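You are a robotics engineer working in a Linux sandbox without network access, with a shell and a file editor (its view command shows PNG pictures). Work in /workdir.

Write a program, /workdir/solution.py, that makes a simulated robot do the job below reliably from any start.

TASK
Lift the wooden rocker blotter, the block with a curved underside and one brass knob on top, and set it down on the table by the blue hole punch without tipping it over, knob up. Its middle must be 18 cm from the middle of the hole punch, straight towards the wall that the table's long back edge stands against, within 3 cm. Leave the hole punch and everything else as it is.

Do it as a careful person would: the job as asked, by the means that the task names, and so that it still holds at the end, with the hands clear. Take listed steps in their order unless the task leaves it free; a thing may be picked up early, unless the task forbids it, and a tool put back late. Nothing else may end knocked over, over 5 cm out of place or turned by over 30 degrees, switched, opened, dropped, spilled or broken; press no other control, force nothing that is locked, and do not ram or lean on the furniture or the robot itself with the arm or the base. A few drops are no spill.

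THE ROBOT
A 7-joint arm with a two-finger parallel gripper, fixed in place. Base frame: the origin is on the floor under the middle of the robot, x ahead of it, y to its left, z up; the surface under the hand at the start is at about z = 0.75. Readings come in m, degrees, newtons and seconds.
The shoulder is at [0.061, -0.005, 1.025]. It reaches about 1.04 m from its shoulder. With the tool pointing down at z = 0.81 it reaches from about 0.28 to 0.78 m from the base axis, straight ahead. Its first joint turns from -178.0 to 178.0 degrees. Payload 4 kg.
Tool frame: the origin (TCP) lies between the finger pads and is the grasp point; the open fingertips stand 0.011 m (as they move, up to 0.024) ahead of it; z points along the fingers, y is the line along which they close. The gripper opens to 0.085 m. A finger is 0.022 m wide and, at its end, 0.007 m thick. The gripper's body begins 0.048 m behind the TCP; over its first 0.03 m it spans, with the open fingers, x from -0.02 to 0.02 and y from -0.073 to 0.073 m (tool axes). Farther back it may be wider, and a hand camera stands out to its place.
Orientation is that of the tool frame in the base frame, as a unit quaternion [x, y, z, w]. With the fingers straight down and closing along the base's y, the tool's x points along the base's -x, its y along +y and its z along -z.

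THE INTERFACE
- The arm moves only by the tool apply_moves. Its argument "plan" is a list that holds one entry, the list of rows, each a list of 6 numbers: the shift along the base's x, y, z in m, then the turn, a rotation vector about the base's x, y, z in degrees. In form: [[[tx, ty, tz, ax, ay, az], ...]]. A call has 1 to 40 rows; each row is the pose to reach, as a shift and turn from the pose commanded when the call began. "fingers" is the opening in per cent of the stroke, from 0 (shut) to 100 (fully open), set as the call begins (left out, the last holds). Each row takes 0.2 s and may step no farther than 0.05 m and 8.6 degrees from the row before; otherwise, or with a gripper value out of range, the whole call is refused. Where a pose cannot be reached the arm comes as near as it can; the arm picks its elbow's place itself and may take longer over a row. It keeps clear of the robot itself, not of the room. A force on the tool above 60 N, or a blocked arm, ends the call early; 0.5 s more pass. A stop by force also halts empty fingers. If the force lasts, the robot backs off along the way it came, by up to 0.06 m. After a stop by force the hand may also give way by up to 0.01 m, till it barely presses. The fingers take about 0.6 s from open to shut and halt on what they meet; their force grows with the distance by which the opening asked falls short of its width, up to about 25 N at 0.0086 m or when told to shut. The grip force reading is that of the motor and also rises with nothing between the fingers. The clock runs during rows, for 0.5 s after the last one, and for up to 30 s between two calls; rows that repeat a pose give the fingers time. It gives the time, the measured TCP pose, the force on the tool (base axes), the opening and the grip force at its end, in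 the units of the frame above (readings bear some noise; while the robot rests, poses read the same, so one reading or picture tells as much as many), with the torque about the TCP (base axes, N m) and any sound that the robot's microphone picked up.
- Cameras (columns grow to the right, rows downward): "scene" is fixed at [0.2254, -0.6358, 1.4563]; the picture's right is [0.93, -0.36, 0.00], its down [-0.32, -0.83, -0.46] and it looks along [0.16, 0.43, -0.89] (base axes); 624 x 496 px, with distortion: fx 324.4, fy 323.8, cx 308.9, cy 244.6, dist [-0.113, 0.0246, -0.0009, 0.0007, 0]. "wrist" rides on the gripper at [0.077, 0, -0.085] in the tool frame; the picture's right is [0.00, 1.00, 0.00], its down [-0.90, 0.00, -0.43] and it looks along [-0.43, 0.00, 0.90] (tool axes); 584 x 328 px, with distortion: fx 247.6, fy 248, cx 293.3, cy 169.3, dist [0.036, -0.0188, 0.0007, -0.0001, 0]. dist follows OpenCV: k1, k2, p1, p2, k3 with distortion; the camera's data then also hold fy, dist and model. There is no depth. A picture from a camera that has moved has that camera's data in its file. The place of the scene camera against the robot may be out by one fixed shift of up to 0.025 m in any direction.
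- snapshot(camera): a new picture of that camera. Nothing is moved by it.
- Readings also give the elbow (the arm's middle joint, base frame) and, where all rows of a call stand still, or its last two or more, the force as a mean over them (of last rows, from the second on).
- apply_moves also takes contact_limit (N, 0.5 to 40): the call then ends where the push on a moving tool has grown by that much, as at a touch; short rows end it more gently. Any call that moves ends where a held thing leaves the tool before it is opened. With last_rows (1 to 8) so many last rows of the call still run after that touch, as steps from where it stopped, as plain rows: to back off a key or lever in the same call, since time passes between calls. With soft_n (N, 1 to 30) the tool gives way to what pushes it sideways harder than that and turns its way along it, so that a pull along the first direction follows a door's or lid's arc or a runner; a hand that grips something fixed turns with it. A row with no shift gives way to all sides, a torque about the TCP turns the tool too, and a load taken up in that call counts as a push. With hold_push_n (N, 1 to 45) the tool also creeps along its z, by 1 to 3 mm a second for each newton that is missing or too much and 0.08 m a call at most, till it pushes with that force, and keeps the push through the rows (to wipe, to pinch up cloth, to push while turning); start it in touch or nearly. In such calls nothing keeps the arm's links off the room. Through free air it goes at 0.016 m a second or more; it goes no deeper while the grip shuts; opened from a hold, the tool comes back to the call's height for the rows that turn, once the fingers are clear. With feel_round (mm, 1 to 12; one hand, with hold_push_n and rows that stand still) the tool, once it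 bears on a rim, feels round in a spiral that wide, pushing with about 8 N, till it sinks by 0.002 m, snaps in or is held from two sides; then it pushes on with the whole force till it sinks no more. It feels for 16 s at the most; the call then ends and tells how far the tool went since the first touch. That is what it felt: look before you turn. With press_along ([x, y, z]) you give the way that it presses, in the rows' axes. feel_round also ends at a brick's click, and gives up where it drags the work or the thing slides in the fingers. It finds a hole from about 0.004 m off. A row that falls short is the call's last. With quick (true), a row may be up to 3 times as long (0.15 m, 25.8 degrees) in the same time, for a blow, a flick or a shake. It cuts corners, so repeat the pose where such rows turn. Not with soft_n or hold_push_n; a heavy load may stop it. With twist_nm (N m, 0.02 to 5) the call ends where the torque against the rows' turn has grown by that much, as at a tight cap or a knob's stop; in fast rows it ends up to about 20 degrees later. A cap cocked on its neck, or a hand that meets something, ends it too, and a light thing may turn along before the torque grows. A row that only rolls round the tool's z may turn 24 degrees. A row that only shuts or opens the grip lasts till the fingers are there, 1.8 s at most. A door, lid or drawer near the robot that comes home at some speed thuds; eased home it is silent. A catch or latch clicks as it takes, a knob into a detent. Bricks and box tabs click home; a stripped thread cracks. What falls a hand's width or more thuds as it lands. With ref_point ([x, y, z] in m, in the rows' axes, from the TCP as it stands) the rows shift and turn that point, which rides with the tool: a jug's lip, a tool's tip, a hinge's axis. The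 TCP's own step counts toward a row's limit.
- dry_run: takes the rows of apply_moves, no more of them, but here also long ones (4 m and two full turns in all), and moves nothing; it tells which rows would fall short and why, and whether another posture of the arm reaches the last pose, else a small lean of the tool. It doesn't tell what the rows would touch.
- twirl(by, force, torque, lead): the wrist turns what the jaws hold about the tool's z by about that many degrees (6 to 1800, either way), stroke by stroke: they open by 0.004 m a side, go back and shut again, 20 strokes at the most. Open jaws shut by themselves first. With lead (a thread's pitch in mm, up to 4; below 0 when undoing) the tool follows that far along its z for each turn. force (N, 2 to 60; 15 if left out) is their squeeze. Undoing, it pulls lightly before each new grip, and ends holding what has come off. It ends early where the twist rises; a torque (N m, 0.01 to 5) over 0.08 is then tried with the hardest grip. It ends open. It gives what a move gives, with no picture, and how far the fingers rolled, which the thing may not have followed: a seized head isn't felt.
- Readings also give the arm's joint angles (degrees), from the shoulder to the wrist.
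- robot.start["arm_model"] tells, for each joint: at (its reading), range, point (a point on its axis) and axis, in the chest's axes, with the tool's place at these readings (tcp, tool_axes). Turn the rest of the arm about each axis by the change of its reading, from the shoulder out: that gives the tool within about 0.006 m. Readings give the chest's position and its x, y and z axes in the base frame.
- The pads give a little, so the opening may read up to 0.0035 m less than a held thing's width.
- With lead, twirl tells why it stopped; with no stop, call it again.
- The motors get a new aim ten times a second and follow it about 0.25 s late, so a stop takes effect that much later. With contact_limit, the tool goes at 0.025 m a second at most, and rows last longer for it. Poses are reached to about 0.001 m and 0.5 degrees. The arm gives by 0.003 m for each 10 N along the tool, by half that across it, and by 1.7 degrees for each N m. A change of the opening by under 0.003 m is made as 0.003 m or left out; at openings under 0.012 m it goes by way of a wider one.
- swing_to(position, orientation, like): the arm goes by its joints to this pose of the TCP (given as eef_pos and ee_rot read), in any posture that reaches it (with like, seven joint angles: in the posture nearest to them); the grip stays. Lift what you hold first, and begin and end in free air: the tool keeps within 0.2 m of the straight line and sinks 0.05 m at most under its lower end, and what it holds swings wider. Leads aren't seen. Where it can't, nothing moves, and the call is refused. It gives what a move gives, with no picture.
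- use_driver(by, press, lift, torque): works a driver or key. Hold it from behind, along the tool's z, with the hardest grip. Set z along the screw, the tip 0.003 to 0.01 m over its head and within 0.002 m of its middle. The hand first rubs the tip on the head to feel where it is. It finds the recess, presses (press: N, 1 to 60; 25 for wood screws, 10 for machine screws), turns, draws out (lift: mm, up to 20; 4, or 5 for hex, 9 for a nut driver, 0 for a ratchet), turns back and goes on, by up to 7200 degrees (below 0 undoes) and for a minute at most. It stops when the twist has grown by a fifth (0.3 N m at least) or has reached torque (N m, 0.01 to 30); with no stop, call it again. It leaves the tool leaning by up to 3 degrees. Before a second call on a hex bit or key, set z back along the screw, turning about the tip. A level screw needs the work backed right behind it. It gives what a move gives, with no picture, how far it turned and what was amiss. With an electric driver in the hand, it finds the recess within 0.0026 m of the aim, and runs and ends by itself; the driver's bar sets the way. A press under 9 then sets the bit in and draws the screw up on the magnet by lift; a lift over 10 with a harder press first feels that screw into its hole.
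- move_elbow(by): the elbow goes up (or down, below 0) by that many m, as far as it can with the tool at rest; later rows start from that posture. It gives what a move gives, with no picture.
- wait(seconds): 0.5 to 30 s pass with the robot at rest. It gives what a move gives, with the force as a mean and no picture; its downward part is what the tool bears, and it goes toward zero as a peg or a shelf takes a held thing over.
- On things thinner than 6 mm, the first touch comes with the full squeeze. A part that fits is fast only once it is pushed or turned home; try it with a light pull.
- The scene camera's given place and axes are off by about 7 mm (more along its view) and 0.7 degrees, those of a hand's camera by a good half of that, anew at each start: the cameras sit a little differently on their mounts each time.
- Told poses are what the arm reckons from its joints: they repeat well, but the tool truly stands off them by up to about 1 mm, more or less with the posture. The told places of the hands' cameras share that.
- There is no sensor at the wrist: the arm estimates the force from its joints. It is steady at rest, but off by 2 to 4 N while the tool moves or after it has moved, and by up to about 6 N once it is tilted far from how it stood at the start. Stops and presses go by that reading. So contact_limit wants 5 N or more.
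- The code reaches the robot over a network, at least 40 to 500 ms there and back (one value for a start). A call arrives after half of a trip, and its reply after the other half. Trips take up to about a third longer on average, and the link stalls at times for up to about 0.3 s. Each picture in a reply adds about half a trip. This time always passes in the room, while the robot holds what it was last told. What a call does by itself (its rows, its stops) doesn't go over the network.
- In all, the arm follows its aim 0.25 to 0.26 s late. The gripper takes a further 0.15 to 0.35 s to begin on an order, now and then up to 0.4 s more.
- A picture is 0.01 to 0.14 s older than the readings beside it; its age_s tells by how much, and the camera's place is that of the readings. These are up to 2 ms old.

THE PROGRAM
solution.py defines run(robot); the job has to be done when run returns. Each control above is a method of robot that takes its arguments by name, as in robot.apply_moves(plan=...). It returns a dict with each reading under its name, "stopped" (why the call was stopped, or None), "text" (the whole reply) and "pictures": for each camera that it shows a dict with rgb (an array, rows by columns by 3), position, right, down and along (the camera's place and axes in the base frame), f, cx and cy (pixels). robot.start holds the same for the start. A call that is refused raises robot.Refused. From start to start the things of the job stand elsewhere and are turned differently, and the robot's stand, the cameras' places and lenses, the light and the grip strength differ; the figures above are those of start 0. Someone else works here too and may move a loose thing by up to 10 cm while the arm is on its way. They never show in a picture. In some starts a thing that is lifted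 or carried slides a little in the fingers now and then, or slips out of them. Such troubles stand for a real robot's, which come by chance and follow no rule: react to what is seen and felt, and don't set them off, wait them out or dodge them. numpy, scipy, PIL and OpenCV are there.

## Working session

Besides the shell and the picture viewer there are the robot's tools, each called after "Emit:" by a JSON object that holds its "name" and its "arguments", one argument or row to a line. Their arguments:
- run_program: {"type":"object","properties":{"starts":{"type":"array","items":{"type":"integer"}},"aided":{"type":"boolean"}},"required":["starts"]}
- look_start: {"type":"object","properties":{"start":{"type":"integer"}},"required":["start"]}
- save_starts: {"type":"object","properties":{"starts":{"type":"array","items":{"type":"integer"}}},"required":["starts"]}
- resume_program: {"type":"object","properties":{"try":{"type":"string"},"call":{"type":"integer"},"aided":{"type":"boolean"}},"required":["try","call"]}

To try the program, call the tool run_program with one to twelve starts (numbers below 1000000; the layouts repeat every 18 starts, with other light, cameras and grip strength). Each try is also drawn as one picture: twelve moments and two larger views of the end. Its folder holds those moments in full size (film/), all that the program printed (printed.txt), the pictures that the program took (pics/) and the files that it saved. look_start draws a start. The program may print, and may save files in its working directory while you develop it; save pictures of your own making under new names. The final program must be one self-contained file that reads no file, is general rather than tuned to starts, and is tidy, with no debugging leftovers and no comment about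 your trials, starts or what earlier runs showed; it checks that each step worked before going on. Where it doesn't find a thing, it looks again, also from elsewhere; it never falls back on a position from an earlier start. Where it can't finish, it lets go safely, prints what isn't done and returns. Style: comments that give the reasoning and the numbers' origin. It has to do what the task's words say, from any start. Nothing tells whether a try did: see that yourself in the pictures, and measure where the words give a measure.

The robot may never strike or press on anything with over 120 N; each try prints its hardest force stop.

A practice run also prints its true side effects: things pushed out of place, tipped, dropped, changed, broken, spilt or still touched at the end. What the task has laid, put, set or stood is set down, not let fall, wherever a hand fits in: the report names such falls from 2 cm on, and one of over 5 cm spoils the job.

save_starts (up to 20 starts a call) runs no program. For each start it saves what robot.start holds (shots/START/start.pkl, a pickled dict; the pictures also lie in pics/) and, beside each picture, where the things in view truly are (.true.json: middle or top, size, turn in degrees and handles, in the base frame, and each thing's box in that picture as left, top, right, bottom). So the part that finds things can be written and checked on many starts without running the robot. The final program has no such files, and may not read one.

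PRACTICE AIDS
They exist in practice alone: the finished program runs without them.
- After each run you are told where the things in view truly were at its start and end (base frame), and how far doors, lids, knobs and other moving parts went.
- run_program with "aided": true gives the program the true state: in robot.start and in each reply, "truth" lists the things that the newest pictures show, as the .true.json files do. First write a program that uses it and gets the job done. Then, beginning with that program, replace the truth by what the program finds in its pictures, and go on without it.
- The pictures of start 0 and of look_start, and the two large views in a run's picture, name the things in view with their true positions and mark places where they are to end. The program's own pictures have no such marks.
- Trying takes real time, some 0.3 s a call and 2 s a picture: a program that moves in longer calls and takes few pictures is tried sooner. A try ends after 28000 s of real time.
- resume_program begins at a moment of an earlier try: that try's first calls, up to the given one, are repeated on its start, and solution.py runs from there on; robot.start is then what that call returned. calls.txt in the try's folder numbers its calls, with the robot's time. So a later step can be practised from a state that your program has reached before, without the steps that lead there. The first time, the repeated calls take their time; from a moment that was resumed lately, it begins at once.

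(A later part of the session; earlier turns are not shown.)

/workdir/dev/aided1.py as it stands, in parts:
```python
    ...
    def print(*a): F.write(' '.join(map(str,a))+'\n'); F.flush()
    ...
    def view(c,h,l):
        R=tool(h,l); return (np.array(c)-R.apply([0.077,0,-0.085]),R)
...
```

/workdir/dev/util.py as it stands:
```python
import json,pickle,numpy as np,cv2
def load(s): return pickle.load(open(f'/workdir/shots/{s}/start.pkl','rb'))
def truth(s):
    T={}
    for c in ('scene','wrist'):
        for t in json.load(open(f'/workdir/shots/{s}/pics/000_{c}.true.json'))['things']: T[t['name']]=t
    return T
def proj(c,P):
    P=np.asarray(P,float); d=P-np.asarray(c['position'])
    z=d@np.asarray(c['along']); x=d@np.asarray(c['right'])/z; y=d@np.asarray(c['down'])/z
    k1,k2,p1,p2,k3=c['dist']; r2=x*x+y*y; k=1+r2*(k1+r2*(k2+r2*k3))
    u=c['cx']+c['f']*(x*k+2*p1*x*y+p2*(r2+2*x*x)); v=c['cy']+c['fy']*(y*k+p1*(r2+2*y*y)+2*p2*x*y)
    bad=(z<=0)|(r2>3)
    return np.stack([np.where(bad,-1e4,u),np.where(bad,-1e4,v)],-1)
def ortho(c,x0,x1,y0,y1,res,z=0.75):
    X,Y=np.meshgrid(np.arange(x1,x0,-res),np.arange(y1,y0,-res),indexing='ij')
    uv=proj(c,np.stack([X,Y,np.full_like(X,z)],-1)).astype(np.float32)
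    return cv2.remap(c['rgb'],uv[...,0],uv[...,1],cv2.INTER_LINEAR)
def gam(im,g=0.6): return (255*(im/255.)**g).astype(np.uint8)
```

View /workdir/dev/o.png

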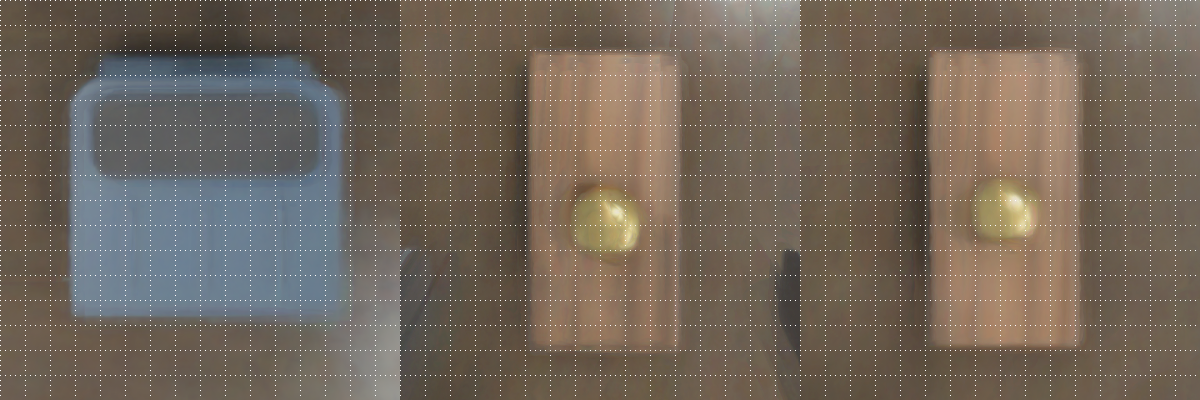

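```bash
cd /workdir/dev; cat > head.py <<'E'
"""Set the rocker blotter down 18 cm behind the hole punch, towards the wall.

The hand camera finds both things by their outlines, and the wall's direction
by the table's long edge. The blotter is taken by its flat sides, carried low
round the punch and set down by touch. The result is then measured from above,
and the round is repeated if the blotter slipped or lies off its place.

Lengths are in m and angles in degrees. A "pose" is (x, y, yaw) on the table.
"""
from collections import namedtuple

import cv2
import numpy as np
from scipy import ndimage
from scipy.spatial.transform import Rotation

UP = np.array([0.0, 0.0, 1.0])
TABLE = 0.75            # height of the table top, from the robot's description
DISTANCE = 0.18         # the task's measure, from middle to middle
TOLERANCE = 0.03        # the task's tolerance
WELL_PLACED = 0.015     # half of it; the other half is left for camera errors

# The two things, as measured on close pictures; heights are above the table.
# The blotter's x runs along its length. The punch's x runs from the hinge to
# the raised end of its lever, which carries a dark pad.
HALF_LENGTH, HALF_WIDTH, BLOCK_TOP = 0.058, 0.029, 0.026
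KNOB_HEIGHT, KNOB_RADIUS = 0.048, 0.011
PUNCH_HALF = 0.056
LEVER = (-0.047, 0.050, 0.0545)     # from x, to x, half width
LEVER_PAD = (0.009, 0.043, 0.045)


def lever_height(x):
    """The lever's top slopes from 0.046 at the hinge to 0.088 at its end."""
    return 0.0665 + 0.425 * x


def direction(angle):
    return np.array([np.cos(np.radians(angle)), np.sin(np.radians(angle))])


def bearing(vector):
    return np.degrees(np.arctan2(vector[1], vector[0]))


def wrap(angle, period=360.0):
    return (angle + period / 2) % period - period / 2


def on_table(points, poses):
    """A thing's own points (n, 3) in the base frame, for each of poses (..., 3)."""
    poses = np.asarray(poses, float)[..., None, :]
    cos, sin = direction(poses[..., 2])
    x, y, z = np.asarray(points, float).T
    return np.stack(np.broadcast_arrays(poses[..., 0] + cos * x - sin * y,
                                        poses[..., 1] + sin * x + cos * y, TABLE + z), -1)


def grid(*axes):
    return np.stack(np.meshgrid(*axes, indexing="ij"), -1)


E
cat > vision.py <<'E'
# ---------------------------------------------------------------- seeing

MAP_STEP = 0.002        # about one pixel from the survey height
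MAP_XY = grid(np.arange(0.0, 1.2, MAP_STEP), np.arange(-1.0, 1.0, MAP_STEP))


class View:
    """One picture, in which colours are looked up by points of the base frame."""

    def __init__(self, picture, from_hand):
        self.camera = picture
        self.from_hand = from_hand
        self.rgb = cv2.GaussianBlur(picture["rgb"].astype(np.float32), (0, 0), 0.7)
        red, green, blue = np.moveaxis(self.rgb, -1, 0)
        # Differences of channels do not change under white glare.
        self.redness = red - (green + blue) / 2
        self.blueness = blue - red
        self.yellowness = 2 * green - red - blue

    def sample(self, image, points):
        """The image's values at the points; NaN where they are out of sight."""
        cam = self.camera
        ray = points - cam["position"]
        depth = np.maximum(ray @ cam["along"], 1e-3)
        x, y = ray @ cam["right"] / depth, ray @ cam["down"] / depth
        k1, k2, p1, p2, k3 = cam.get("dist", np.zeros(5))
        r2 = x * x + y * y
        radial = 1 + r2 * (k1 + r2 * (k2 + r2 * k3))
        u = cam["cx"] + cam["f"] * (x * radial + 2 * p1 * x * y + p2 * (r2 + 2 * x * x))
        v = cam["cy"] + cam.get("fy", cam["f"]) * (y * radial + p1 * (r2 + 2 * y * y) + 2 * p2 * x * y)
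        hidden = r2 > 2.5           # far outside the picture the lens model folds back
        if self.from_hand:
            # The open fingers fill both lower corners, up to these ray slopes.
            hidden |= ((y > np.maximum(0.09, 0.55 * abs(x) - 0.21))
                       & (abs(x) > 0.26 + 0.3 * np.maximum(y - 0.3, 0)))
        values = ndimage.map_coordinates(image, [v, u], order=1, cval=np.nan)
        return np.where(hidden, np.nan, values)

    def colour(self, points):
        """The median colour at the points; NaN if none of them is in sight."""
        colours = np.stack([self.sample(self.rgb[..., k], points) for k in range(3)], -1)
        colours = colours[np.isfinite(colours[:, 0])]
        return np.median(colours, 0) if len(colours) else np.full(3, np.nan)

    def from_above(self, image, height):
        """The image as a map of the level plane this high above the table."""
        return self.sample(image, np.dstack([MAP_XY, np.full(MAP_XY.shape[:2], TABLE + height)]))


def blur(image, sigma):
    """Gaussian blur of a map (sigma in m) that skips and keeps its NaNs."""
    seen = np.isfinite(image)
    total, weight = (cv2.GaussianBlur(part.astype(np.float32), (0, 0), sigma / MAP_STEP)
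                     for part in (np.where(seen, image, 0), seen))
    return np.where(seen, total / np.maximum(weight, 1e-6), np.nan)


def peaks(image, count):
    """The places of a map's strongest positive peaks, at least 3 cm apart."""
    image = np.nan_to_num(image)
    tops = (image == ndimage.maximum_filter(image, int(0.06 / MAP_STEP))) & (image > 0)
    return MAP_XY[tops][np.argsort(-image[tops])[:count]]


def rectangle(x0, x1, half_width, height):
    """Points on a rectangle's four sides (4, 10, 3) and their inward normals.

    The corners are left out, as they are rounded.
    """
    t = np.linspace(-0.8, 0.8, 10)
    one, middle, half = np.ones_like(t), (x0 + x1) / 2, (x1 - x0) / 2
    x = middle + half * np.array([one, -one, t, t])
    y = half_width * np.array([t, t, one, -one])
    inward = np.array([[-1, 0, 0], [1, 0, 0], [0, -1, 0], [0, 1, 0]], float)
    return np.stack([x, y, height(x)], -1), np.repeat(inward[:, None], len(t), 1)


def side_contrasts(view, image, outline, poses):
    """For each pose and side: by how much the image is higher inside than outside.

    Also gives the share of each side that is in sight. Comparing at several
    distances makes the contrast peak where the side lies on the edge.
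    """
    points, inward = outline
    across = np.array([0.0015, 0.003, 0.005])[:, None, None, None] * inward
    inner, outer = (view.sample(image, on_table((points + sign * across).reshape(-1, 3), poses))
                    for sign in (1, -1))
    step = (inner - outer).reshape(len(poses), *across.shape[:3])
    seen = np.isfinite(step)
    return np.nansum(step, (1, 3)) / np.maximum(seen.sum((1, 3)), 1), seen.mean((1, 3))


def fit_outline(view, image, outline, place, reach, yaws):
    """The pose within reach of the place at which the outline fits the image best."""
    def best(poses):
        poses = poses.reshape(-1, 3)
        contrast, seen = side_contrasts(view, image, outline, poses)
        # The root favours some contrast on every side over much on a single one.
        return poses[np.argmax((np.sign(contrast) * np.sqrt(abs(contrast)) * seen).sum(1))]

    shifts = np.arange(-reach, reach + 1e-6, 0.005)
    pose = best(grid(place[0] + shifts, place[1] + shifts, yaws))
    steps = np.linspace(-1, 1, 5)
    for size in (1.0, 0.5, 0.2):
        pose = best(pose + size * grid(0.004 * steps, 0.004 * steps, 6 * steps))
    contrast, seen = side_contrasts(view, image, outline, pose[None])
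    return pose, contrast[0], seen[0]


BLOTTER_OUTLINE = rectangle(-HALF_LENGTH, HALF_LENGTH, HALF_WIDTH, lambda x: BLOCK_TOP + 0 * x)
# The lever is bluer than the table round it, and than the pad within it.
PUNCH_OUTLINE = tuple(np.concatenate([lever, sign * pad]) for lever, pad, sign in
                      zip(rectangle(*LEVER, lever_height), rectangle(*LEVER_PAD, lever_height), (1, -1)))

Sighting = namedtuple("Sighting", "pose quality whole")


def find_blotter(view):
    """The best reddish block of the blotter's size with a brass knob on its middle."""
    yellow = view.from_above(view.yellowness, KNOB_HEIGHT)
    found = []
    for knob in peaks(blur(yellow, 0.006) - blur(yellow, 0.014), 10):
        pose, contrast, seen = fit_outline(view, view.redness, BLOTTER_OUTLINE, knob, 0.005,
                                           np.arange(0, 180, 6))
        wood = view.colour(on_table(grid([-0.045, -0.035, 0.035, 0.045], np.linspace(-0.02, 0.02, 7),
                                         [BLOCK_TOP]).reshape(-1, 3), pose))
        spot = 0.5 * KNOB_RADIUS * np.array([-1, 0, 1])
        brass = view.colour(on_table(grid(spot, spot, [KNOB_HEIGHT]).reshape(-1, 3), pose))
        if (seen > 0.3).sum() < 3:
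            continue
        red = wood[0] - wood[1:].mean()
        quality = np.sort(contrast[seen > 0.3])[:2].mean() / max(red, 1)
        knobness = (brass - wood) @ [-1, 2, -1] / max(red, 1)
        DEBUG.append(('b',pose,quality,red,red/wood.mean(),knobness,(wood[1]-wood[2])/max(red,1),contrast.min()/max(red,1),seen.min()))
        if quality > 0.12 and red > 8 and knobness > 0.3 and wood[1]>wood[2]:
            found.append(Sighting(pose, quality, seen.min() > 0.7))
    return max(found, key=lambda s: s.quality, default=None)


def find_punch(view):
    """The best steel-blue plate of the lever's size with a dark pad across one end."""
    blue = view.from_above(view.blueness, lever_height(0))
    found = []
    for patch in peaks(blur(blue, 0.025) - blur(blue, 0.06), 6):
        pose, contrast, seen = fit_outline(view, view.blueness, PUNCH_OUTLINE, patch, 0.025,
                                           np.arange(0, 360, 10))
        plate, pad = (view.colour(on_table([[x, y, lever_height(x)] for x in xs
                                            for y in np.linspace(-0.035, 0.035, 8)], pose))
                      for xs in ((-0.035, -0.02, -0.005), (0.02, 0.03)))
        if (seen > 0.3).sum() < 7:
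            continue
        blueness = plate[2] - plate[0]
        quality = np.sort(contrast[seen > 0.3])[1:5].mean() / max(blueness, 1)
        DEBUG.append(('p',pose,quality,blueness,blueness/plate.mean(),pad[2]/plate[2],(plate[1]-plate[0])/max(blueness,1),(pad[2]-pad[0])/max(blueness,1),seen.min()))
        if quality > 0.2 and blueness > 8 and pad[2]<plate[2]:
            found.append(Sighting(pose, quality, seen.min() > 0.7))
    return max(found, key=lambda s: s.quality, default=None)


E
cat > tv.py <<'E'
import sys,glob,time,pickle,os
from util import load,truth
exec(open('head.py').read()+open('vision.py').read()); DEBUG=[]
data=[]
for s in range(18):
    d=load(s);T=truth(s)
    for c in('scene','wrist'): data.append((f'st{s}',c,d['pictures'][c],T))
for f in sorted(glob.glob('../runs/00[345]*/shots.pkl')):
    S=pickle.load(open(f,'rb'))
    for i,s in enumerate(S):
        if 'tag' not in s: data.append((f[8:-10]+f':{i}','close',s['pictures']['wrist'],{'rocker blotter':{'centre':[0.354,-0.527],'yaw':-90},'hole punch':{'centre':[0.687,-0.167],'yaw':-90}})); continue
        if s['tag'] in('held','scene'): continue
        T=dict(s['truth']); T.setdefault('hole punch',S[-1]['truth']['hole punch']); data.append((f[8:-10]+f':{i}',s['tag'],s['cam'],T))
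P={}
for n,t,c,T in data:
    if 'hole punch' in T and 'start' in n: P['st'+n.split('start')[1].split(':')[0]]=T['hole punch']
for n,t,c,T in data:
    if n in P: T['hole punch']=P[n]
pickle.dump(data,open('data.pkl','wb'))
def work(a):
    n,t,c,T=a; DEBUG.clear(); t0=time.process_time(); v=View(c,t!='scene'); b=find_blotter(v); p=find_punch(v)
    return n,t,T,b and tuple(b),p and tuple(p),list(DEBUG),time.process_time()-t0
from multiprocessing import Pool
cv2.setNumThreads(1)
with Pool(2) as pool: R=pool.map(work,data)
pickle.dump(R,open('res.pkl','wb'))
E
cat > rv.py <<'E'
import pickle,numpy as np,collections
np.set_printoptions(precision=2,suppress=True,linewidth=200)
R=pickle.load(open('res.pkl','rb')); print(len(R),'cpu',np.mean([r[-1] for r in R]))
for key,name,idx,per,off in(('b','rocker blotter',3,180,0),('p','hole punch',4,360,90)):
    good=collections.defaultdict(list);bad=[];st=collections.defaultdict(list)
    for r in R:
        n,t,T=r[:3]
        if name not in T: continue
        c=np.array(T[name]['centre'][:2]); tol=0.05 if t=='scene' else 0.015
        ey=lambda p:(p[2]-T[name]['yaw']-off+per/2)%per-per/2
        for d in r[5]:
            if d[0]!=key: continue
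            if np.linalg.norm(d[1][:2]-c)<tol and abs(ey(d[1]))<10: good[t=='scene'].append(d[2:])
            else: bad.append((d[2:],n,t,d[1]))
        f=r[idx]
        if f is None: st[t].append(None); continue
        e=np.linalg.norm(f[0][:2]-c); st[t].append((e,abs(ey(f[0])),f[2]))
        if e>tol or abs(ey(f[0]))>6: print('WRONG',key,n,t,f,c)
    for t,L in st.items():
        G=np.array([l for l in L if l]).reshape(-1,3); print(key,t,len(G),'/',len(L),'whole',G[:,2].sum(),*( ['err mm',np.round(np.percentile(G[:,0]*1000,[50,100]),1),'yaw',G[:,1].max().round(1)] if len(G) else []))
    for k in good: print('good scene' if k else 'good wrist'); print(np.nanpercentile(np.array(good[k]),[0,5,50,100],axis=0))
    bad.sort(key=lambda b:-b[0][0]*(b[0][1]>8))
    for b in bad[:8]: print('  bad',np.array(b[0]),b[1:])
E
time python3 tv.py; python3 rv.py
```

```text
161 cpu 2.940275173031055
WRONG b st1 scene (array([  1.11,  -0.57, 138.9 ]), np.float64(0.13018474862867888), np.True_) [ 0.38 -0.5 ]
WRONG b st5 wrist (array([ 0.57,  0.54, 39.  ]), np.float64(0.137040077930564), np.False_) [ 0.36 -0.28]
WRONG b st7 scene (array([  1.03,  -0.6 , 144.3 ]), np.float64(0.222871278491992), np.True_) [ 0.29 -0.55]
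WRONG b st12 scene (array([  1.06,  -0.52, 146.4 ]), np.float64(0.13735639327940977), np.True_) [ 0.38 -0.48]
WRONG b st13 scene (array([  0.92,  -0.55, 152.4 ]), np.float64(0.1319843863295648), np.True_) [ 0.33 -0.44]
WRONG b st14 scene (array([  0.85,  -0.47, 126.  ]), np.float64(0.4088100561356821), np.True_) [ 0.51 -0.41]
WRONG b st16 scene (array([  0.88,  -0.51, 129.  ]), np.float64(0.38119645840830674), np.True_) [ 0.45 -0.5 ]
WRONG b 003_start10:0 close (array([ 0.78, -0.41, 54.  ]), np.float64(0.31591019437789697), np.False_) [ 0.35 -0.53]
WRONG b 003_start10:3 close (array([  0.84,  -0.39, 146.4 ]), np.float64(0.14142504824250327), np.False_) [ 0.35 -0.53]
WRONG b 003_start10:6 close (array([ 0.79, -0.43, 99.9 ]), np.float64(0.2720593564385874), np.True_) [ 0.35 -0.53]
WRONG b 004_start8:0 s0 (array([  0.75,  -0.68, 145.5 ]), np.float64(0.33972626821984275), np.True_) [ 0.54 -0.23]
WRONG b 005_start0:1 s1 (array([ 0.77, -0.45, 56.1 ]), np.float64(0.26128461656390156), np.True_) [ 0.31 -0.67]
WRONG b 005_start0:2 s2 (array([  0.7 ,  -0.69, 139.2 ]), np.float64(0.23672599209335377), np.True_) [ 0.31 -0.67]
WRONG b 005_start1:0 s0 (array([ 0.87, -0.45, 57.6 ]), np.float64(0.5124464527372309), np.False_) [ 0.38 -0.5 ]
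WRONG b 005_start11:0 s0 (array([ 0.88, -0.46, 57.6 ]), np.float64(0.5872705527342312), np.False_) [ 0.56 -0.44]
WRONG b 005_start13:0 s0 (array([ 0.78, -0.46, 51.3 ]), np.float64(0.15802422707625055), np.True_) [ 0.33 -0.44]
WRONG b 005_start7:0 s0 (array([ 0.84, -0.55, 91.5 ]), np.float64(0.18009840237511987), np.True_) [ 0.29 -0.55]
WRONG b 005_start7:2 s2 (array([ 0.85, -0.7 ,  3.3 ]), np.float64(0.20656524727480052), np.False_) [ 0.29 -0.55]
WRONG b 005_start9:2 s2 (array([  0.69,  -0.71, 145.2 ]), np.float64(0.30676322528747585), np.True_) [ 0.43 -0.61]
b scene 17 / 18 whole 17.0 err mm [ 20.  746.3] yaw 62.4
b wrist 10 / 18 whole 4.0 err mm [  7.2 852.2] yaw 51.0
b close 10 / 14 whole 7.0 err mm [  3.  505.2] yaw 56.4
b s0 8 / 11 whole 3.0 err mm [383.9 546. ] yaw 55.5
b s1 5 / 11 whole 4.0 err mm [  7.6 512.2] yaw 33.9
b s2 11 / 11 whole 6.0 err mm [  5.1 584.5] yaw 86.7
b high 19 / 19 whole 19.0 err mm [3.6 7.2] yaw 1.4
b hover 21 / 21 whole 19.0 err mm [3.1 7.6] yaw 2.0
b down 19 / 19 whole 0.0 err mm [4.2 7.2] yaw 3.0
b check 10 / 10 whole 10.0 err mm [4.9 7. ] yaw 1.5
b lost 9 / 9 whole 9.0 err mm [4.1 7.2] yaw 1.4
good scene
[[ 0.09 18.72  0.39  0.26  0.45  0.06  1.  ]
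 [ 0.11 19.8   0.5   0.28  0.46  0.08  1.  ]
 [ 0.22 34.88  0.61  0.79  0.52  0.15  1.  ]
 [ 0.43 51.55  0.76  1.06  0.59  0.38  1.  ]]
good wrist
[[ 0.16 18.17  0.26  0.48  0.4   0.    0.  ]
 [ 0.24 23.04  0.38  0.68  0.45  0.    0.  ]
 [ 0.42 42.09  0.51  1.07  0.52  0.33  1.  ]
 [ 0.62 69.27  0.7   1.96  0.95  0.57  1.  ]]
  bad [ 0.77 14.34  0.42   nan  0.53  0.    0.  ] ('003_start10:2', 'close', array([ 0.73, -0.43, 68.7 ]))
  bad [ 0.6  10.22  0.25 -2.5   0.65  0.    0.  ] ('003_start10:6', 'close', array([  0.98,  -0.49, 108.  ]))
  bad [ 0.59 15.2   0.44  1.17  0.1   0.09  0.2 ] ('005_start11:0', 's0', array([ 0.88, -0.46, 57.6 ]))
  bad [ 0.51 19.74  0.57  0.93  0.4   0.05  0.3 ] ('005_start1:0', 's0', array([ 0.87, -0.45, 57.6 ]))
  bad [ 0.49  9.45  0.24 -0.62  1.17  0.32  0.8 ] ('005_start5:0', 's0', array([  0.75,  -0.68, 138.9 ]))
  bad [ 0.45  9.29  0.36 -0.43  0.6   0.    0.  ] ('005_start6:0', 's0', array([  0.86,  -0.57, 163.5 ]))
  bad [ 0.44 50.65  0.49  1.25 -0.09  0.    0.  ] ('005_start2:0', 's0', array([ 0.88, -0.54, 95.4 ]))
  bad [ 0.44  8.75  0.31 -0.72  0.63  0.07  0.77] ('003_start10:0', 'close', array([ 0.77, -0.58, 63.  ]))
WRONG p st6 scene (array([  0.72,  -0.7 , 347.  ]), np.float64(0.3466449354804842), np.False_) [ 0.61 -0.09]
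WRONG p st8 scene (array([  0.72,  -0.66, 340.6 ]), np.float64(0.23213746353195097), np.True_) [ 0.69 -0.2 ]
WRONG p 004_start8:0 s0 (array([  0.76,  -0.6 , 342.4 ]), np.float64(0.4637296763604657), np.True_) [ 0.69 -0.2 ]
WRONG p 004_start8:1 s1 (array([  0.76,  -0.61, 336.4 ]), np.float64(0.37898177026260044), np.True_) [ 0.69 -0.2 ]
WRONG p 005_start5:3 high (array([  0.27,  -0.26, 326.  ]), np.float64(0.31070030970702417), np.False_) [0.58 0.04]
WRONG p 005_start6:18 hover (array([ 0.6 , -0.47, 98.4 ]), np.float64(0.20426891327929061), np.False_) [ 0.61 -0.09]
WRONG p 005_start6:24 hover (array([ 0.6 , -0.48, 98.1 ]), np.float64(0.28185935964854164), np.False_) [ 0.61 -0.09]
p scene 9 / 14 whole 8.0 err mm [ 20.2 618.6] yaw 19.4
p wrist 4 / 14 whole 3.0 err mm [3.4 5.8] yaw 0.9
p close 7 / 14 whole 4.0 err mm [3.  3.4] yaw 1.5
p s0 9 / 11 whole 9.0 err mm [  5.1 408.5] yaw 17.6
p s1 11 / 11 whole 9.0 err mm [  4.6 423.2] yaw 23.6
p s2 9 / 11 whole 6.0 err mm [ 4.7 12.9] yaw 0.6
p high 1 / 19 whole 0.0 err mm [428.7 428.7] yaw 34.0
p hover 2 / 21 whole 0.0 err mm [381.9 387.7] yaw 98.4
p down 0 / 19 whole 0.0
p check 10 / 10 whole 10.0 err mm [4.4 7. ] yaw 0.6
p lost 0 / 9 whole 0.0
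good scene
[[ 0.16 22.21  0.51  0.45  0.43  0.01  1.  ]
 [ 0.17 23.09  0.53  0.45  0.44  0.03  1.  ]
 [ 0.26 28.38  0.58  0.47  0.48  0.12  1.  ]
 [ 0.42 39.06  0.7   0.52  0.54  0.2   1.  ]]
good wrist
[[ 0.27 13.4   0.1   0.31  0.41 -0.19  0.  ]
 [ 0.35 23.04  0.18  0.39  0.43 -0.1   0.25]
 [ 0.55 40.53  0.44  0.49  0.48  0.13  1.  ]
 [ 1.16 51.4   0.64  0.62  0.78  0.29  1.  ]]
  bad [ 0.53  8.67  0.13  0.64  1.6  -2.78  0.53] ('005_start11:2', 's2', array([ 0.67, -0.92,  8.5 ]))
  bad [ 0.46  9.62  0.19  0.46  1.05 -1.92  0.9 ] ('004_start8:0', 's0', array([  0.76,  -0.6 , 342.4 ]))
  bad [ 0.46 17.1   0.43  1.28  0.34  0.22  0.77] ('003_start10:3', 'close', array([  0.74,  -0.16, 197.9 ]))
  bad [ 0.42  9.02  0.15  0.61  1.7  -2.5   0.  ] ('005_start6:2', 's2', array([ 0.62, -0.93, 28.4 ]))
  bad [ 0.38 13.58  0.26  0.64  1.05 -0.91  1.  ] ('004_start8:1', 's1', array([  0.76,  -0.61, 336.4 ]))
  bad [ 0.35 14.51  0.37  0.72  0.95 -1.16  0.43] ('st6', 'scene', array([  0.72,  -0.7 , 347.  ]))
  bad [ 0.33 17.68  0.34  0.35  1.19 -0.97  0.07] ('005_start1:2', 's2', array([ 0.79, -0.66,  5.1 ]))
  bad [ 0.31 10.38  0.15  0.56  1.66 -2.88  1.  ] ('005_start5:2', 's2', array([ 0.62, -0.87,  3.3 ]))
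real	4m11.752s
user	7m28.255s
sys	0m27.559s
```

```bash
cd /workdir/dev; python3 - <<'E'
s=open('vision.py').read()
a=s.index("MAP_STEP = "); b=s.index("def blur(")
s=s[:a]+'''MAP_STEP = 0.0025       # about one pixel from the survey height
MAP_XY = grid(np.arange(0.0, 1.4, MAP_STEP), np.arange(-1.0, 1.0, MAP_STEP))


class View:
    """One picture, in which colours are looked up by points of the base frame."""

    def __init__(self, picture, from_hand):
        self.camera = picture
        self.from_hand = from_hand
        self.rgb = cv2.GaussianBlur(picture["rgb"].astype(np.float32), (0, 0), 0.7)

    def tint(self, weights):
        return self.rgb @ np.float32(weights)

    def sample(self, image, points):
        """The image's values at points (n, m, 3); NaN where they are out of sight."""
        cam = self.camera
        axes = np.float32([cam["right"], cam["down"], cam["along"]])
        x, y, depth = np.tensordot(axes, np.float32(points - cam["position"]), (1, 2))
        depth = np.maximum(depth, 1e-3)
        x, y = x / depth, y / depth
        k1, k2, p1, p2, k3 = map(float, cam.get("dist", np.zeros(5)))
        r2 = x * x + y * y
        radial = 1 + r2 * (k1 + r2 * (k2 + r2 * k3))
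        u = cam["cx"] + cam["f"] * (x * radial + 2 * p1 * x * y + p2 * (r2 + 2 * x * x))
        v = cam["cy"] + cam.get("fy", cam["f"]) * (y * radial + p1 * (r2 + 2 * y * y) + 2 * p2 * x * y)
        hidden = r2 > 2.5           # far outside the picture the lens model folds back
        if self.from_hand:
            # The open fingers fill both lower corners, up to these ray slopes.
            hidden |= ((y > np.maximum(0.09, 0.55 * abs(x) - 0.21))
                       & (abs(x) > 0.26 + 0.3 * np.maximum(y - 0.3, 0)))
        u, v = (np.where(hidden, -9, part).astype(np.float32) for part in (u, v))
        return cv2.remap(image, u, v, cv2.INTER_LINEAR, borderValue=(np.nan,) * 3)

    def colours(self, points, pose):
        """The colours (n, 3) at those of a thing's own points that are in sight."""
        colours = self.sample(self.rgb, on_table(np.reshape(points, (-1, 3)), [pose]))[0]
        return colours[np.isfinite(colours[:, 0])]

    def from_above(self, image, height):
        """The image as a map of the level plane this high above the table."""
        return self.sample(image, np.dstack([MAP_XY, np.full(MAP_XY.shape[:2], TABLE + height)]))


'''+s[b:]
a=s.index("BLOTTER_OUTLINE = ")
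s=s[:a]+'''# Tints are differences of channels, which white glare does not change.
RED, BLUE, YELLOW = (1, -0.5, -0.5), (-1, 0, 1), (-1, 2, -1)

BLOTTER_OUTLINE = rectangle(-HALF_LENGTH, HALF_LENGTH, HALF_WIDTH, lambda x: BLOCK_TOP + 0 * x)
BLOTTER_WOOD = grid([-0.05, -0.042, -0.034, 0.034, 0.042, 0.05], np.linspace(-0.022, 0.022, 7), [BLOCK_TOP])
BLOTTER_BRASS = grid([-0.005, 0, 0.005], [-0.005, 0, 0.005], [KNOB_HEIGHT])

# The lever is bluer than the table round it, and than the pad within it.
PUNCH_OUTLINE = tuple(np.concatenate([lever, sign * pad]) for lever, pad, sign in zip(
    rectangle(*LEVER, lever_height), rectangle(*LEVER_PAD, lever_height), (1, -1)))
PUNCH_PLATE, PUNCH_PAD = ([[x, y, lever_height(x)] for x in xs for y in np.linspace(-0.036, 0.036, 9)]
                          for xs in ((-0.038, -0.026, -0.014, -0.002), (0.019, 0.026, 0.033)))


def find_blotter(view, near=None, sides=4):
    """The pose of the upright blotter, or None.

    Every yellow spot is tried as the knob. Round it there has to be an evenly
    orange block of the right size, redder than the ground on all sides in sight.
    """
    yellow = view.from_above(view.tint(YELLOW), KNOB_HEIGHT)
    redness, best, best_edge = view.tint(RED), None, 0.0
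    for knob in peaks(blur(yellow, 0.006) - blur(yellow, 0.014), 12, near):
        pose, contrast, seen = fit_outline(view, redness, BLOTTER_OUTLINE, knob, 0.005, np.arange(0, 180, 6))
        wood, brass = view.colours(BLOTTER_WOOD, pose), view.colours(BLOTTER_BRASS, pose)
        if seen.sum() < sides or not len(wood) or not len(brass):
            continue
        colour = np.median(wood, 0)
        red = max(colour @ RED, 1)
        edge = contrast[seen].min() / red
        DEBUG.append(('b',pose,edge,red,(colour[1]-colour[2])/red,np.percentile(wood @ RED, 10)/red,(np.median(brass, 0) - colour) @ YELLOW / red,np.sort(contrast[seen])[:2].mean()/red))
        if (red > 10 and edge > max(best_edge, 0.05)
                and 0.25 < (colour[1] - colour[2]) / red < 1.1
                and np.percentile(wood @ RED, 10) > 0.5 * red
                and (np.median(brass, 0) - colour) @ YELLOW > 0.2 * red):
            best, best_edge = pose, edge
    return best


def find_punch(view, near=None):
    """The pose of the hole punch, or None.

    Every blue patch is tried as the lever: an evenly steel-blue plate of the
    right size with a darker grey pad across one end.
    """
    blueness, best, best_edge = view.tint(BLUE), None, 0.0
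    blue = view.from_above(blueness, lever_height(0))
    for patch in peaks(blur(blue, 0.025) - blur(blue, 0.06), 8, near):
        pose, contrast, seen = fit_outline(view, blueness, PUNCH_OUTLINE, patch, 0.035, np.arange(0, 360, 12))
        plate, pad = view.colours(PUNCH_PLATE, pose), view.colours(PUNCH_PAD, pose)
        if not seen.all() or not len(plate) or not len(pad):
            continue
        colour = np.median(plate, 0)
        blue = max(colour @ BLUE, 1)
        # Up to three of the lever's sides may be seen against its own blue base.
        edge = np.sort(contrast)[3:6].mean() / blue
        DEBUG.append(('p',pose,edge,blue,(colour[1]-colour[0])/blue,np.percentile(plate @ BLUE, 10)/blue,np.percentile(abs(pad @ BLUE),90)/blue,np.percentile(pad[:,2],90)/colour[2]))
        if (blue > 10 and edge > max(best_edge, 0.15)
                and 0.3 < (colour[1] - colour[0]) / blue < 0.9
                and np.percentile(plate @ BLUE, 10) > 0.2 * blue
                and np.percentile(abs(pad @ BLUE), 90) < 0.7 * blue
                and np.percentile(pad[:, 2], 90) < 0.85 * colour[2]):
            best, best_edge = pose, edge
    return best


'''
s=s.replace('''def peaks(image, count):
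    """The places of a map's strongest positive peaks, at least 3 cm apart."""
    image = np.nan_to_num(image)
    tops = (image == ndimage.maximum_filter(image, int(0.06 / MAP_STEP))) & (image > 0)
''','''def peaks(image, count, near):
    """The places of a map's strongest positive peaks, at least 3 cm apart."""
    image = np.nan_to_num(image)
    tops = (image == ndimage.maximum_filter(image, int(0.06 / MAP_STEP))) & (image > 0)
    if near is not None:            # a thing may have been moved by 0.1 m since
        tops &= np.linalg.norm(MAP_XY - near[:2], axis=-1) < 0.16
''')
s=s.replace("    return pose, contrast[0], seen[0]","    return pose, contrast[0], seen[0] > 0.45")
open('vision.py','w').write(s)
s=open('tv.py').read()
s=s.replace("b=find_blotter(v); p=find_punch(v)","b=find_blotter(v,sides=3 if t=='down' else 4); p=find_punch(v)").replace("b and tuple(b),p and tuple(p)","None if b is None else (b,0,1),None if p is None else (p,0,1)")
s=s.replace("if s['tag'] in('held','scene'): continue","if s['tag'] in('held','down','scene') and i>8 or s['tag']=='held': continue")
open('tv.py','w').write(s)
s=open('rv.py').read()
s=s.replace("        if name not in T: continue","        if name not in T or (key=='b' and t=='scene' and 'start' in n): continue").replace("'whole',G[:,2].sum(),","").replace("bad[:8]","bad[:5]").replace("(b[0][1]>8)","(b[0][1]>10)")
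open('rv.py','w').write(s)
E
export OMP_NUM_THREADS=1 OPENBLAS_NUM_THREADS=1; time python3 tv.py; python3 rv.py
```

```text
164 cpu 3.0601876686829264
WRONG b st1 scene (array([  1.11,  -0.57, 143.4 ]), 0, 1) [ 0.38 -0.5 ]
WRONG b st14 scene (array([  0.85,  -0.47, 128.4 ]), 0, 1) [ 0.51 -0.41]
WRONG b 005_start0:1 s1 (array([ 0.77, -0.45, 56.1 ]), 0, 1) [ 0.31 -0.67]
WRONG b 005_start0:5 down (array([ 0.32, -0.73, 90.9 ]), 0, 1) [ 0.31 -0.67]
WRONG b 005_start5:5 down (array([ 0.28, -0.37, 66.6 ]), 0, 1) [ 0.36 -0.28]
WRONG b 005_start9:1 s1 (array([ 0.84, -0.76, 91.5 ]), 0, 1) [ 0.43 -0.61]
WRONG b 005_start9:2 s2 (array([  0.84,  -0.8 , 160.8 ]), 0, 1) [ 0.43 -0.61]
b scene 18 / 18 err mm [ 19.2 732.9] yaw 53.4
b wrist 4 / 18 err mm [5.3 7.8] yaw 1.5
b close 6 / 14 err mm [2.6 3.9] yaw 1.5
b s0 4 / 11 err mm [6.6 9.8] yaw 1.5
b s1 5 / 11 err mm [  7.7 512. ] yaw 33.9
b s2 5 / 11 err mm [  4.8 448.2] yaw 70.8
b high 19 / 19 err mm [3.6 7.3] yaw 1.4
b hover 19 / 21 err mm [3.2 7.3] yaw 2.0
b down 9 / 11 err mm [  3.6 119.8] yaw 23.4
b check 10 / 10 err mm [4.9 7.1] yaw 1.5
b lost 9 / 9 err mm [4.  7.3] yaw 1.4
good scene
[[ 0.06 18.41  0.46  0.76  0.29  0.08]
 [ 0.08 19.83  0.46  0.77  0.29  0.11]
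 [ 0.15 33.79  0.52  0.89  0.85  0.22]
 [ 0.38 50.48  0.58  0.96  1.11  0.42]]
good wrist
[[ 0.11 21.03  0.42  0.44  0.44  0.19]
 [ 0.18 24.9   0.44  0.51  0.79  0.25]
 [ 0.38 42.38  0.51  0.8   1.08  0.43]
 [ 0.6  73.78  0.61  0.97  1.75  0.61]]
  bad [ 0.42 11.43  0.36  0.67  0.96  0.44] ('st14', 'scene', array([  0.85,  -0.47, 128.4 ]))
  bad [ 0.37 10.15  1.06 -3.6   2.    0.46] ('005_start5:1', 's1', array([  0.75,  -0.66, 140.4 ]))
  bad [ 0.3  10.23  1.1  -2.83 -0.51  0.45] ('005_start5:0', 's0', array([  0.75,  -0.68, 138.9 ]))
  bad [ 0.28 12.98  0.78 -1.4   1.91  0.34] ('004_start8:1', 's1', array([  0.75,  -0.66, 143.1 ]))
  bad [ 0.25 19.79  0.64 -1.01 -0.03  0.26] ('005_start0:1', 's1', array([  0.7,  -0.7, 142.2]))
WRONG p 005_start4:2 s2 (array([ 0.71, -0.47, 10.5 ]), 0, 1) [ 0.49 -0.15]
p scene 15 / 25 err mm [19.5 27.2] yaw 3.0
p wrist 3 / 14 err mm [1.7 5.8] yaw 0.6
p close 6 / 14 err mm [2.8 3.4] yaw 1.5
p s0 9 / 11 err mm [4.5 9. ] yaw 1.2
p s1 9 / 11 err mm [ 4.5 10.7] yaw 0.9
p s2 7 / 11 err mm [  5.9 384. ] yaw 10.5
p high 0 / 19
p hover 0 / 21
p down 0 / 11
p check 10 / 10 err mm [4.3 7.1] yaw 0.6
p lost 0 / 9
good scene
[[ 0.19 19.65  0.43 -0.03  0.07  0.4 ]
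 [ 0.22 19.95  0.44  0.58  0.07  0.45]
 [ 0.34 27.54  0.49  0.97  0.16  0.5 ]
 [ 0.49 39.72  0.58  0.98  0.33  0.66]]
good wrist
[[ 0.39 22.72  0.4   0.25  0.02  0.33]
 [ 0.43 25.76  0.43  0.8   0.03  0.45]
 [ 0.69 41.87  0.47  0.92  0.16  0.51]
 [ 1.09 51.21  0.58  0.97  0.33  0.63]]
  bad [ 0.88 13.13 -1.42 -1.54  1.44  1.93] ('st5', 'wrist', array([  0.78,   0.19, 156.  ]))
  bad [ 0.66 15.46  0.27 -1.15  2.26  2.1 ] ('003_start10:3', 'close', array([  0.74,  -0.16, 198.  ]))
  bad [ 0.65 13.64  0.72 -1.1   1.93  0.71] ('005_start5:2', 's2', array([  0.7 ,  -0.65, 267.  ]))
  bad [ 0.65 11.42  0.94 -1.32  4.65  2.63] ('004_start8:1', 's1', array([  0.76,  -0.61, 336.3 ]))
  bad [ 0.65 12.9   0.69 -1.06  1.88  0.75] ('005_start4:2', 's2', array([  0.71,  -0.64, 266.4 ]))
real	4m24.063s
user	7m21.682s
sys	1m2.098s
```

```bash
cd /workdir/dev; cat > obs.py <<'E'
def find_obstacles(views):
    """Points (n, 3) on whatever stands up from the table, by parallax.

    Maps of one level, made from different views, agree only where the things
    really lie at that level. A place counts as raised where some level makes
    them agree far better than the table's own does.
    """
    levels = np.arange(0.0, 0.125, 0.01)
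    details = [grey - cv2.GaussianBlur(grey, (0, 0), 4)
               for grey in (np.log(view.rgb.max(-1) + 20) for view in views)]
    mismatch = []
    for level in levels:
        maps = [view.from_above(detail, level) for view, detail in zip(views, details)]
        pairs = np.array([(a - b) ** 2 for a, b in zip(maps, maps[1:])])
        power = np.array([a * a + b * b for a, b in zip(maps, maps[1:])])
        seen = np.isfinite(pairs).any(0)
        error, power = (blur(np.where(seen, np.nansum(p, 0), np.nan), 0.007) for p in (pairs, power))
        mismatch.append((error + 0.004) / (power + 0.004))
    mismatch = np.nan_to_num(mismatch, nan=1.0)
    height, least = levels[mismatch.argmin(0)], mismatch.min(0)
    raised = (height > 0.015) & (least < 0.35) & (mismatch[:2].min(0) > least + 0.3)
    raised = ndimage.binary_opening(raised, np.ones((3, 3)))
    return height, raised
E
cat > to.py <<'E'
import pickle,time
from util import gam
exec(open('head.py').read()+open('vision.py').read()+open('obs.py').read())
o=[]
for s in (0,5,7,11):
    S=pickle.load(open(f'../runs/005_start{s}/shots.pkl','rb')); V=[View(x['cam'],True) for x in S[:3]]
    t=time.time(); h,r=find_obstacles(V); print(time.time()-t)
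    im=gam(np.nan_to_num(V[1].from_above(V[1].rgb,0)))[:,:,::-1]//2
    col=cv2.applyColorMap((h/0.12*255).astype(np.uint8),cv2.COLORMAP_JET); im[r]=col[r]
    o.append(im[60:420,:700][::-1,::-1])
cv2.imwrite('o.png',np.vstack([np.hstack(o[:2]),np.hstack(o[2:])]))
E
python3 to.py
```

```text
1.7729833126068115
1.619593858718872
1.6520869731903076
1.6724505424499512
```

View /workdir/dev/o.png

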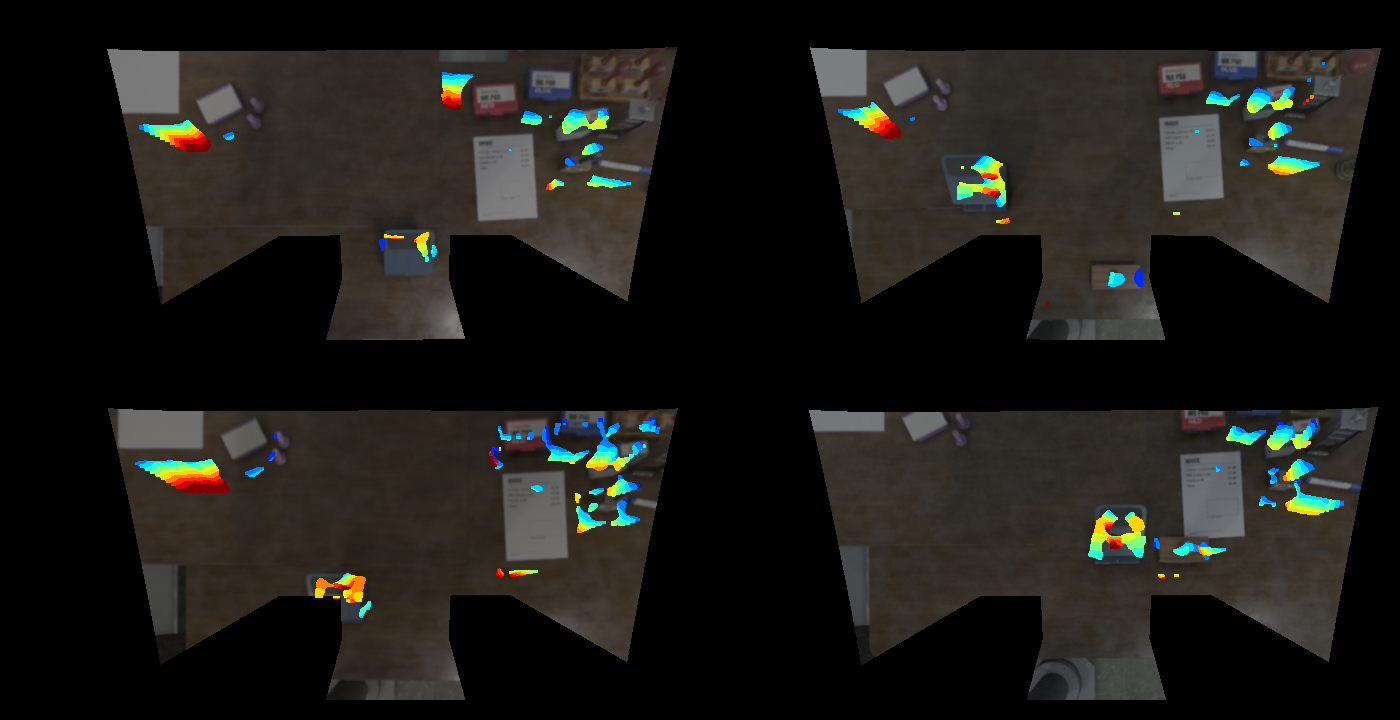

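```bash
cd /workdir/dev; python3 - <<'E'
import pickle,numpy as np
np.set_printoptions(precision=2,suppress=True,linewidth=200)
for r in pickle.load(open('res.pkl','rb')):
    for key,name,idx in(('b','rocker blotter',3),('p','hole punch',4)):
        if r[idx] is not None and name in r[2] and r[1]!='scene' and np.linalg.norm(r[idx][0][:2]-r[2][name]['centre'][:2])>0.03:
            print(key,r[0],r[1],[np.array(d[2:]) for d in r[5] if d[0]==key and np.allclose(d[1],r[idx][0])][0])
E
cat > obs.py <<'E'
def find_wall(view):
    """The bearing of the wall, from the table's long back edge; or None.

    That edge is the longest straight line, facing the robot's side, along which
    brown wood ends. The lines of paper sheets are far shorter than 0.4 m.
    """
    brown = blur(view.from_above(view.tint(RED) / (view.rgb.mean(-1) + 20), 0.0), 0.005)
    brown[np.linalg.norm(MAP_XY - view.camera["position"][:2], axis=-1) > 1.1] = np.nan
    fall = -np.nan_to_num(np.stack(np.gradient(brown), -1))
    strength = np.linalg.norm(fall, axis=-1)
    edge = strength > 0.03 * np.nanpercentile(brown, 80)
    edge &= strength >= ndimage.maximum_filter1d(strength, 9, axis=0)
    places, normals = MAP_XY[edge], fall[edge] / strength[edge, None]
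    length, wall = 0.4, None
    for angle in np.arange(-45, 45, 0.25):
        offsets = places[normals @ direction(angle) > 0.9] @ direction(angle)
        counts = np.histogram(offsets, np.arange(0, 1.5, MAP_STEP))[0]
        longest = np.convolve(counts, [0.5, 1, 1, 0.5]).max() * MAP_STEP / direction(angle)[0]
        if longest > length:
            length, wall = longest, angle
    DEBUG.append(length)
    return wall


def map_clutter(views, known):
    """For each place of the map, its distance from other things and the table's rim.

    Clutter is what no view shows as table wood or as flat white paper, which
    also rules out glare and shadows, as they move from view to view. The poses
    of the job's own things are left out.
    """
    seen, clear = np.zeros((2, *MAP_XY.shape[:2]), bool)
    for view in views:
        rgb = view.from_above(cv2.GaussianBlur(view.rgb, (0, 0), 1), 0.0)
        level, red = rgb.mean(-1) + 10, rgb @ RED
        brownish = red > 0.1 * level
        if not brownish.any():
            continue
        table = np.median(rgb[brownish], 0)
        # Wood differs from the table's own colour only in brightness and in glare.
        off_hue = abs(rgb @ np.cross(table, np.ones(3))) / np.linalg.norm(table - table.mean())
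        wood = (off_hue < 0.15 * level) & (red > 0.15 * level * (table @ RED) / (table.mean() + 10))
        paper = (level > 1.8 * (table.mean() + 10)) & (np.ptp(rgb, axis=-1) < 0.25 * level)
        seen |= np.isfinite(level)
        clear |= wood | paper
    for pose in known:
        clear |= np.linalg.norm(MAP_XY - pose[:2], axis=-1) < 0.085
    clutter = ndimage.binary_opening(seen & ~clear, np.ones((4, 4)))
    return ndimage.distance_transform_edt(~clutter) * MAP_STEP


E
cat > to.py <<'E'
import pickle,time
from util import gam
exec(open('head.py').read()+open('vision.py').read()+open('obs.py').read()); DEBUG=[]
o=[]
for s in (0,2,7,9,13,11):
    S=pickle.load(open(f'../runs/005_start{s}/shots.pkl','rb')); V=[View(x['cam'],True) for x in S[:3]]
    r=map_clutter(V,[np.array(S[0]['truth']['rocker blotter']['centre']),np.array(S[-1]['truth']['hole punch']['centre'])])==0
    im=gam(np.nan_to_num(V[1].from_above(V[1].rgb,0)))[:,:,::-1].copy()
    im[r]=(0,255,0)
    o.append(cv2.resize(im[60:420,:700][::-1,::-1],None,fx=0.7,fy=0.7))
cv2.imwrite('o.png',np.vstack([np.hstack(o[:3]),np.hstack(o[3:])]))
E
python3 to.py
```

```text
b 005_start0:1 s1 [ 0.06 16.41  0.4   0.73  0.43  0.29]
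b 005_start0:5 down [ 0.15 70.89  0.46  0.82  0.29  0.2 ]
p 005_start4:2 s2 [ 0.2  23.11  0.53  0.9   0.53  0.13]
b 005_start5:5 down [ 0.12 12.24  0.74  0.57  1.83  0.16]
b 005_start9:1 s1 [ 0.07 26.46  0.45  0.72  0.39  0.08]
b 005_start9:2 s2 [ 0.12 23.32  0.68  0.72  0.32  0.12]
```

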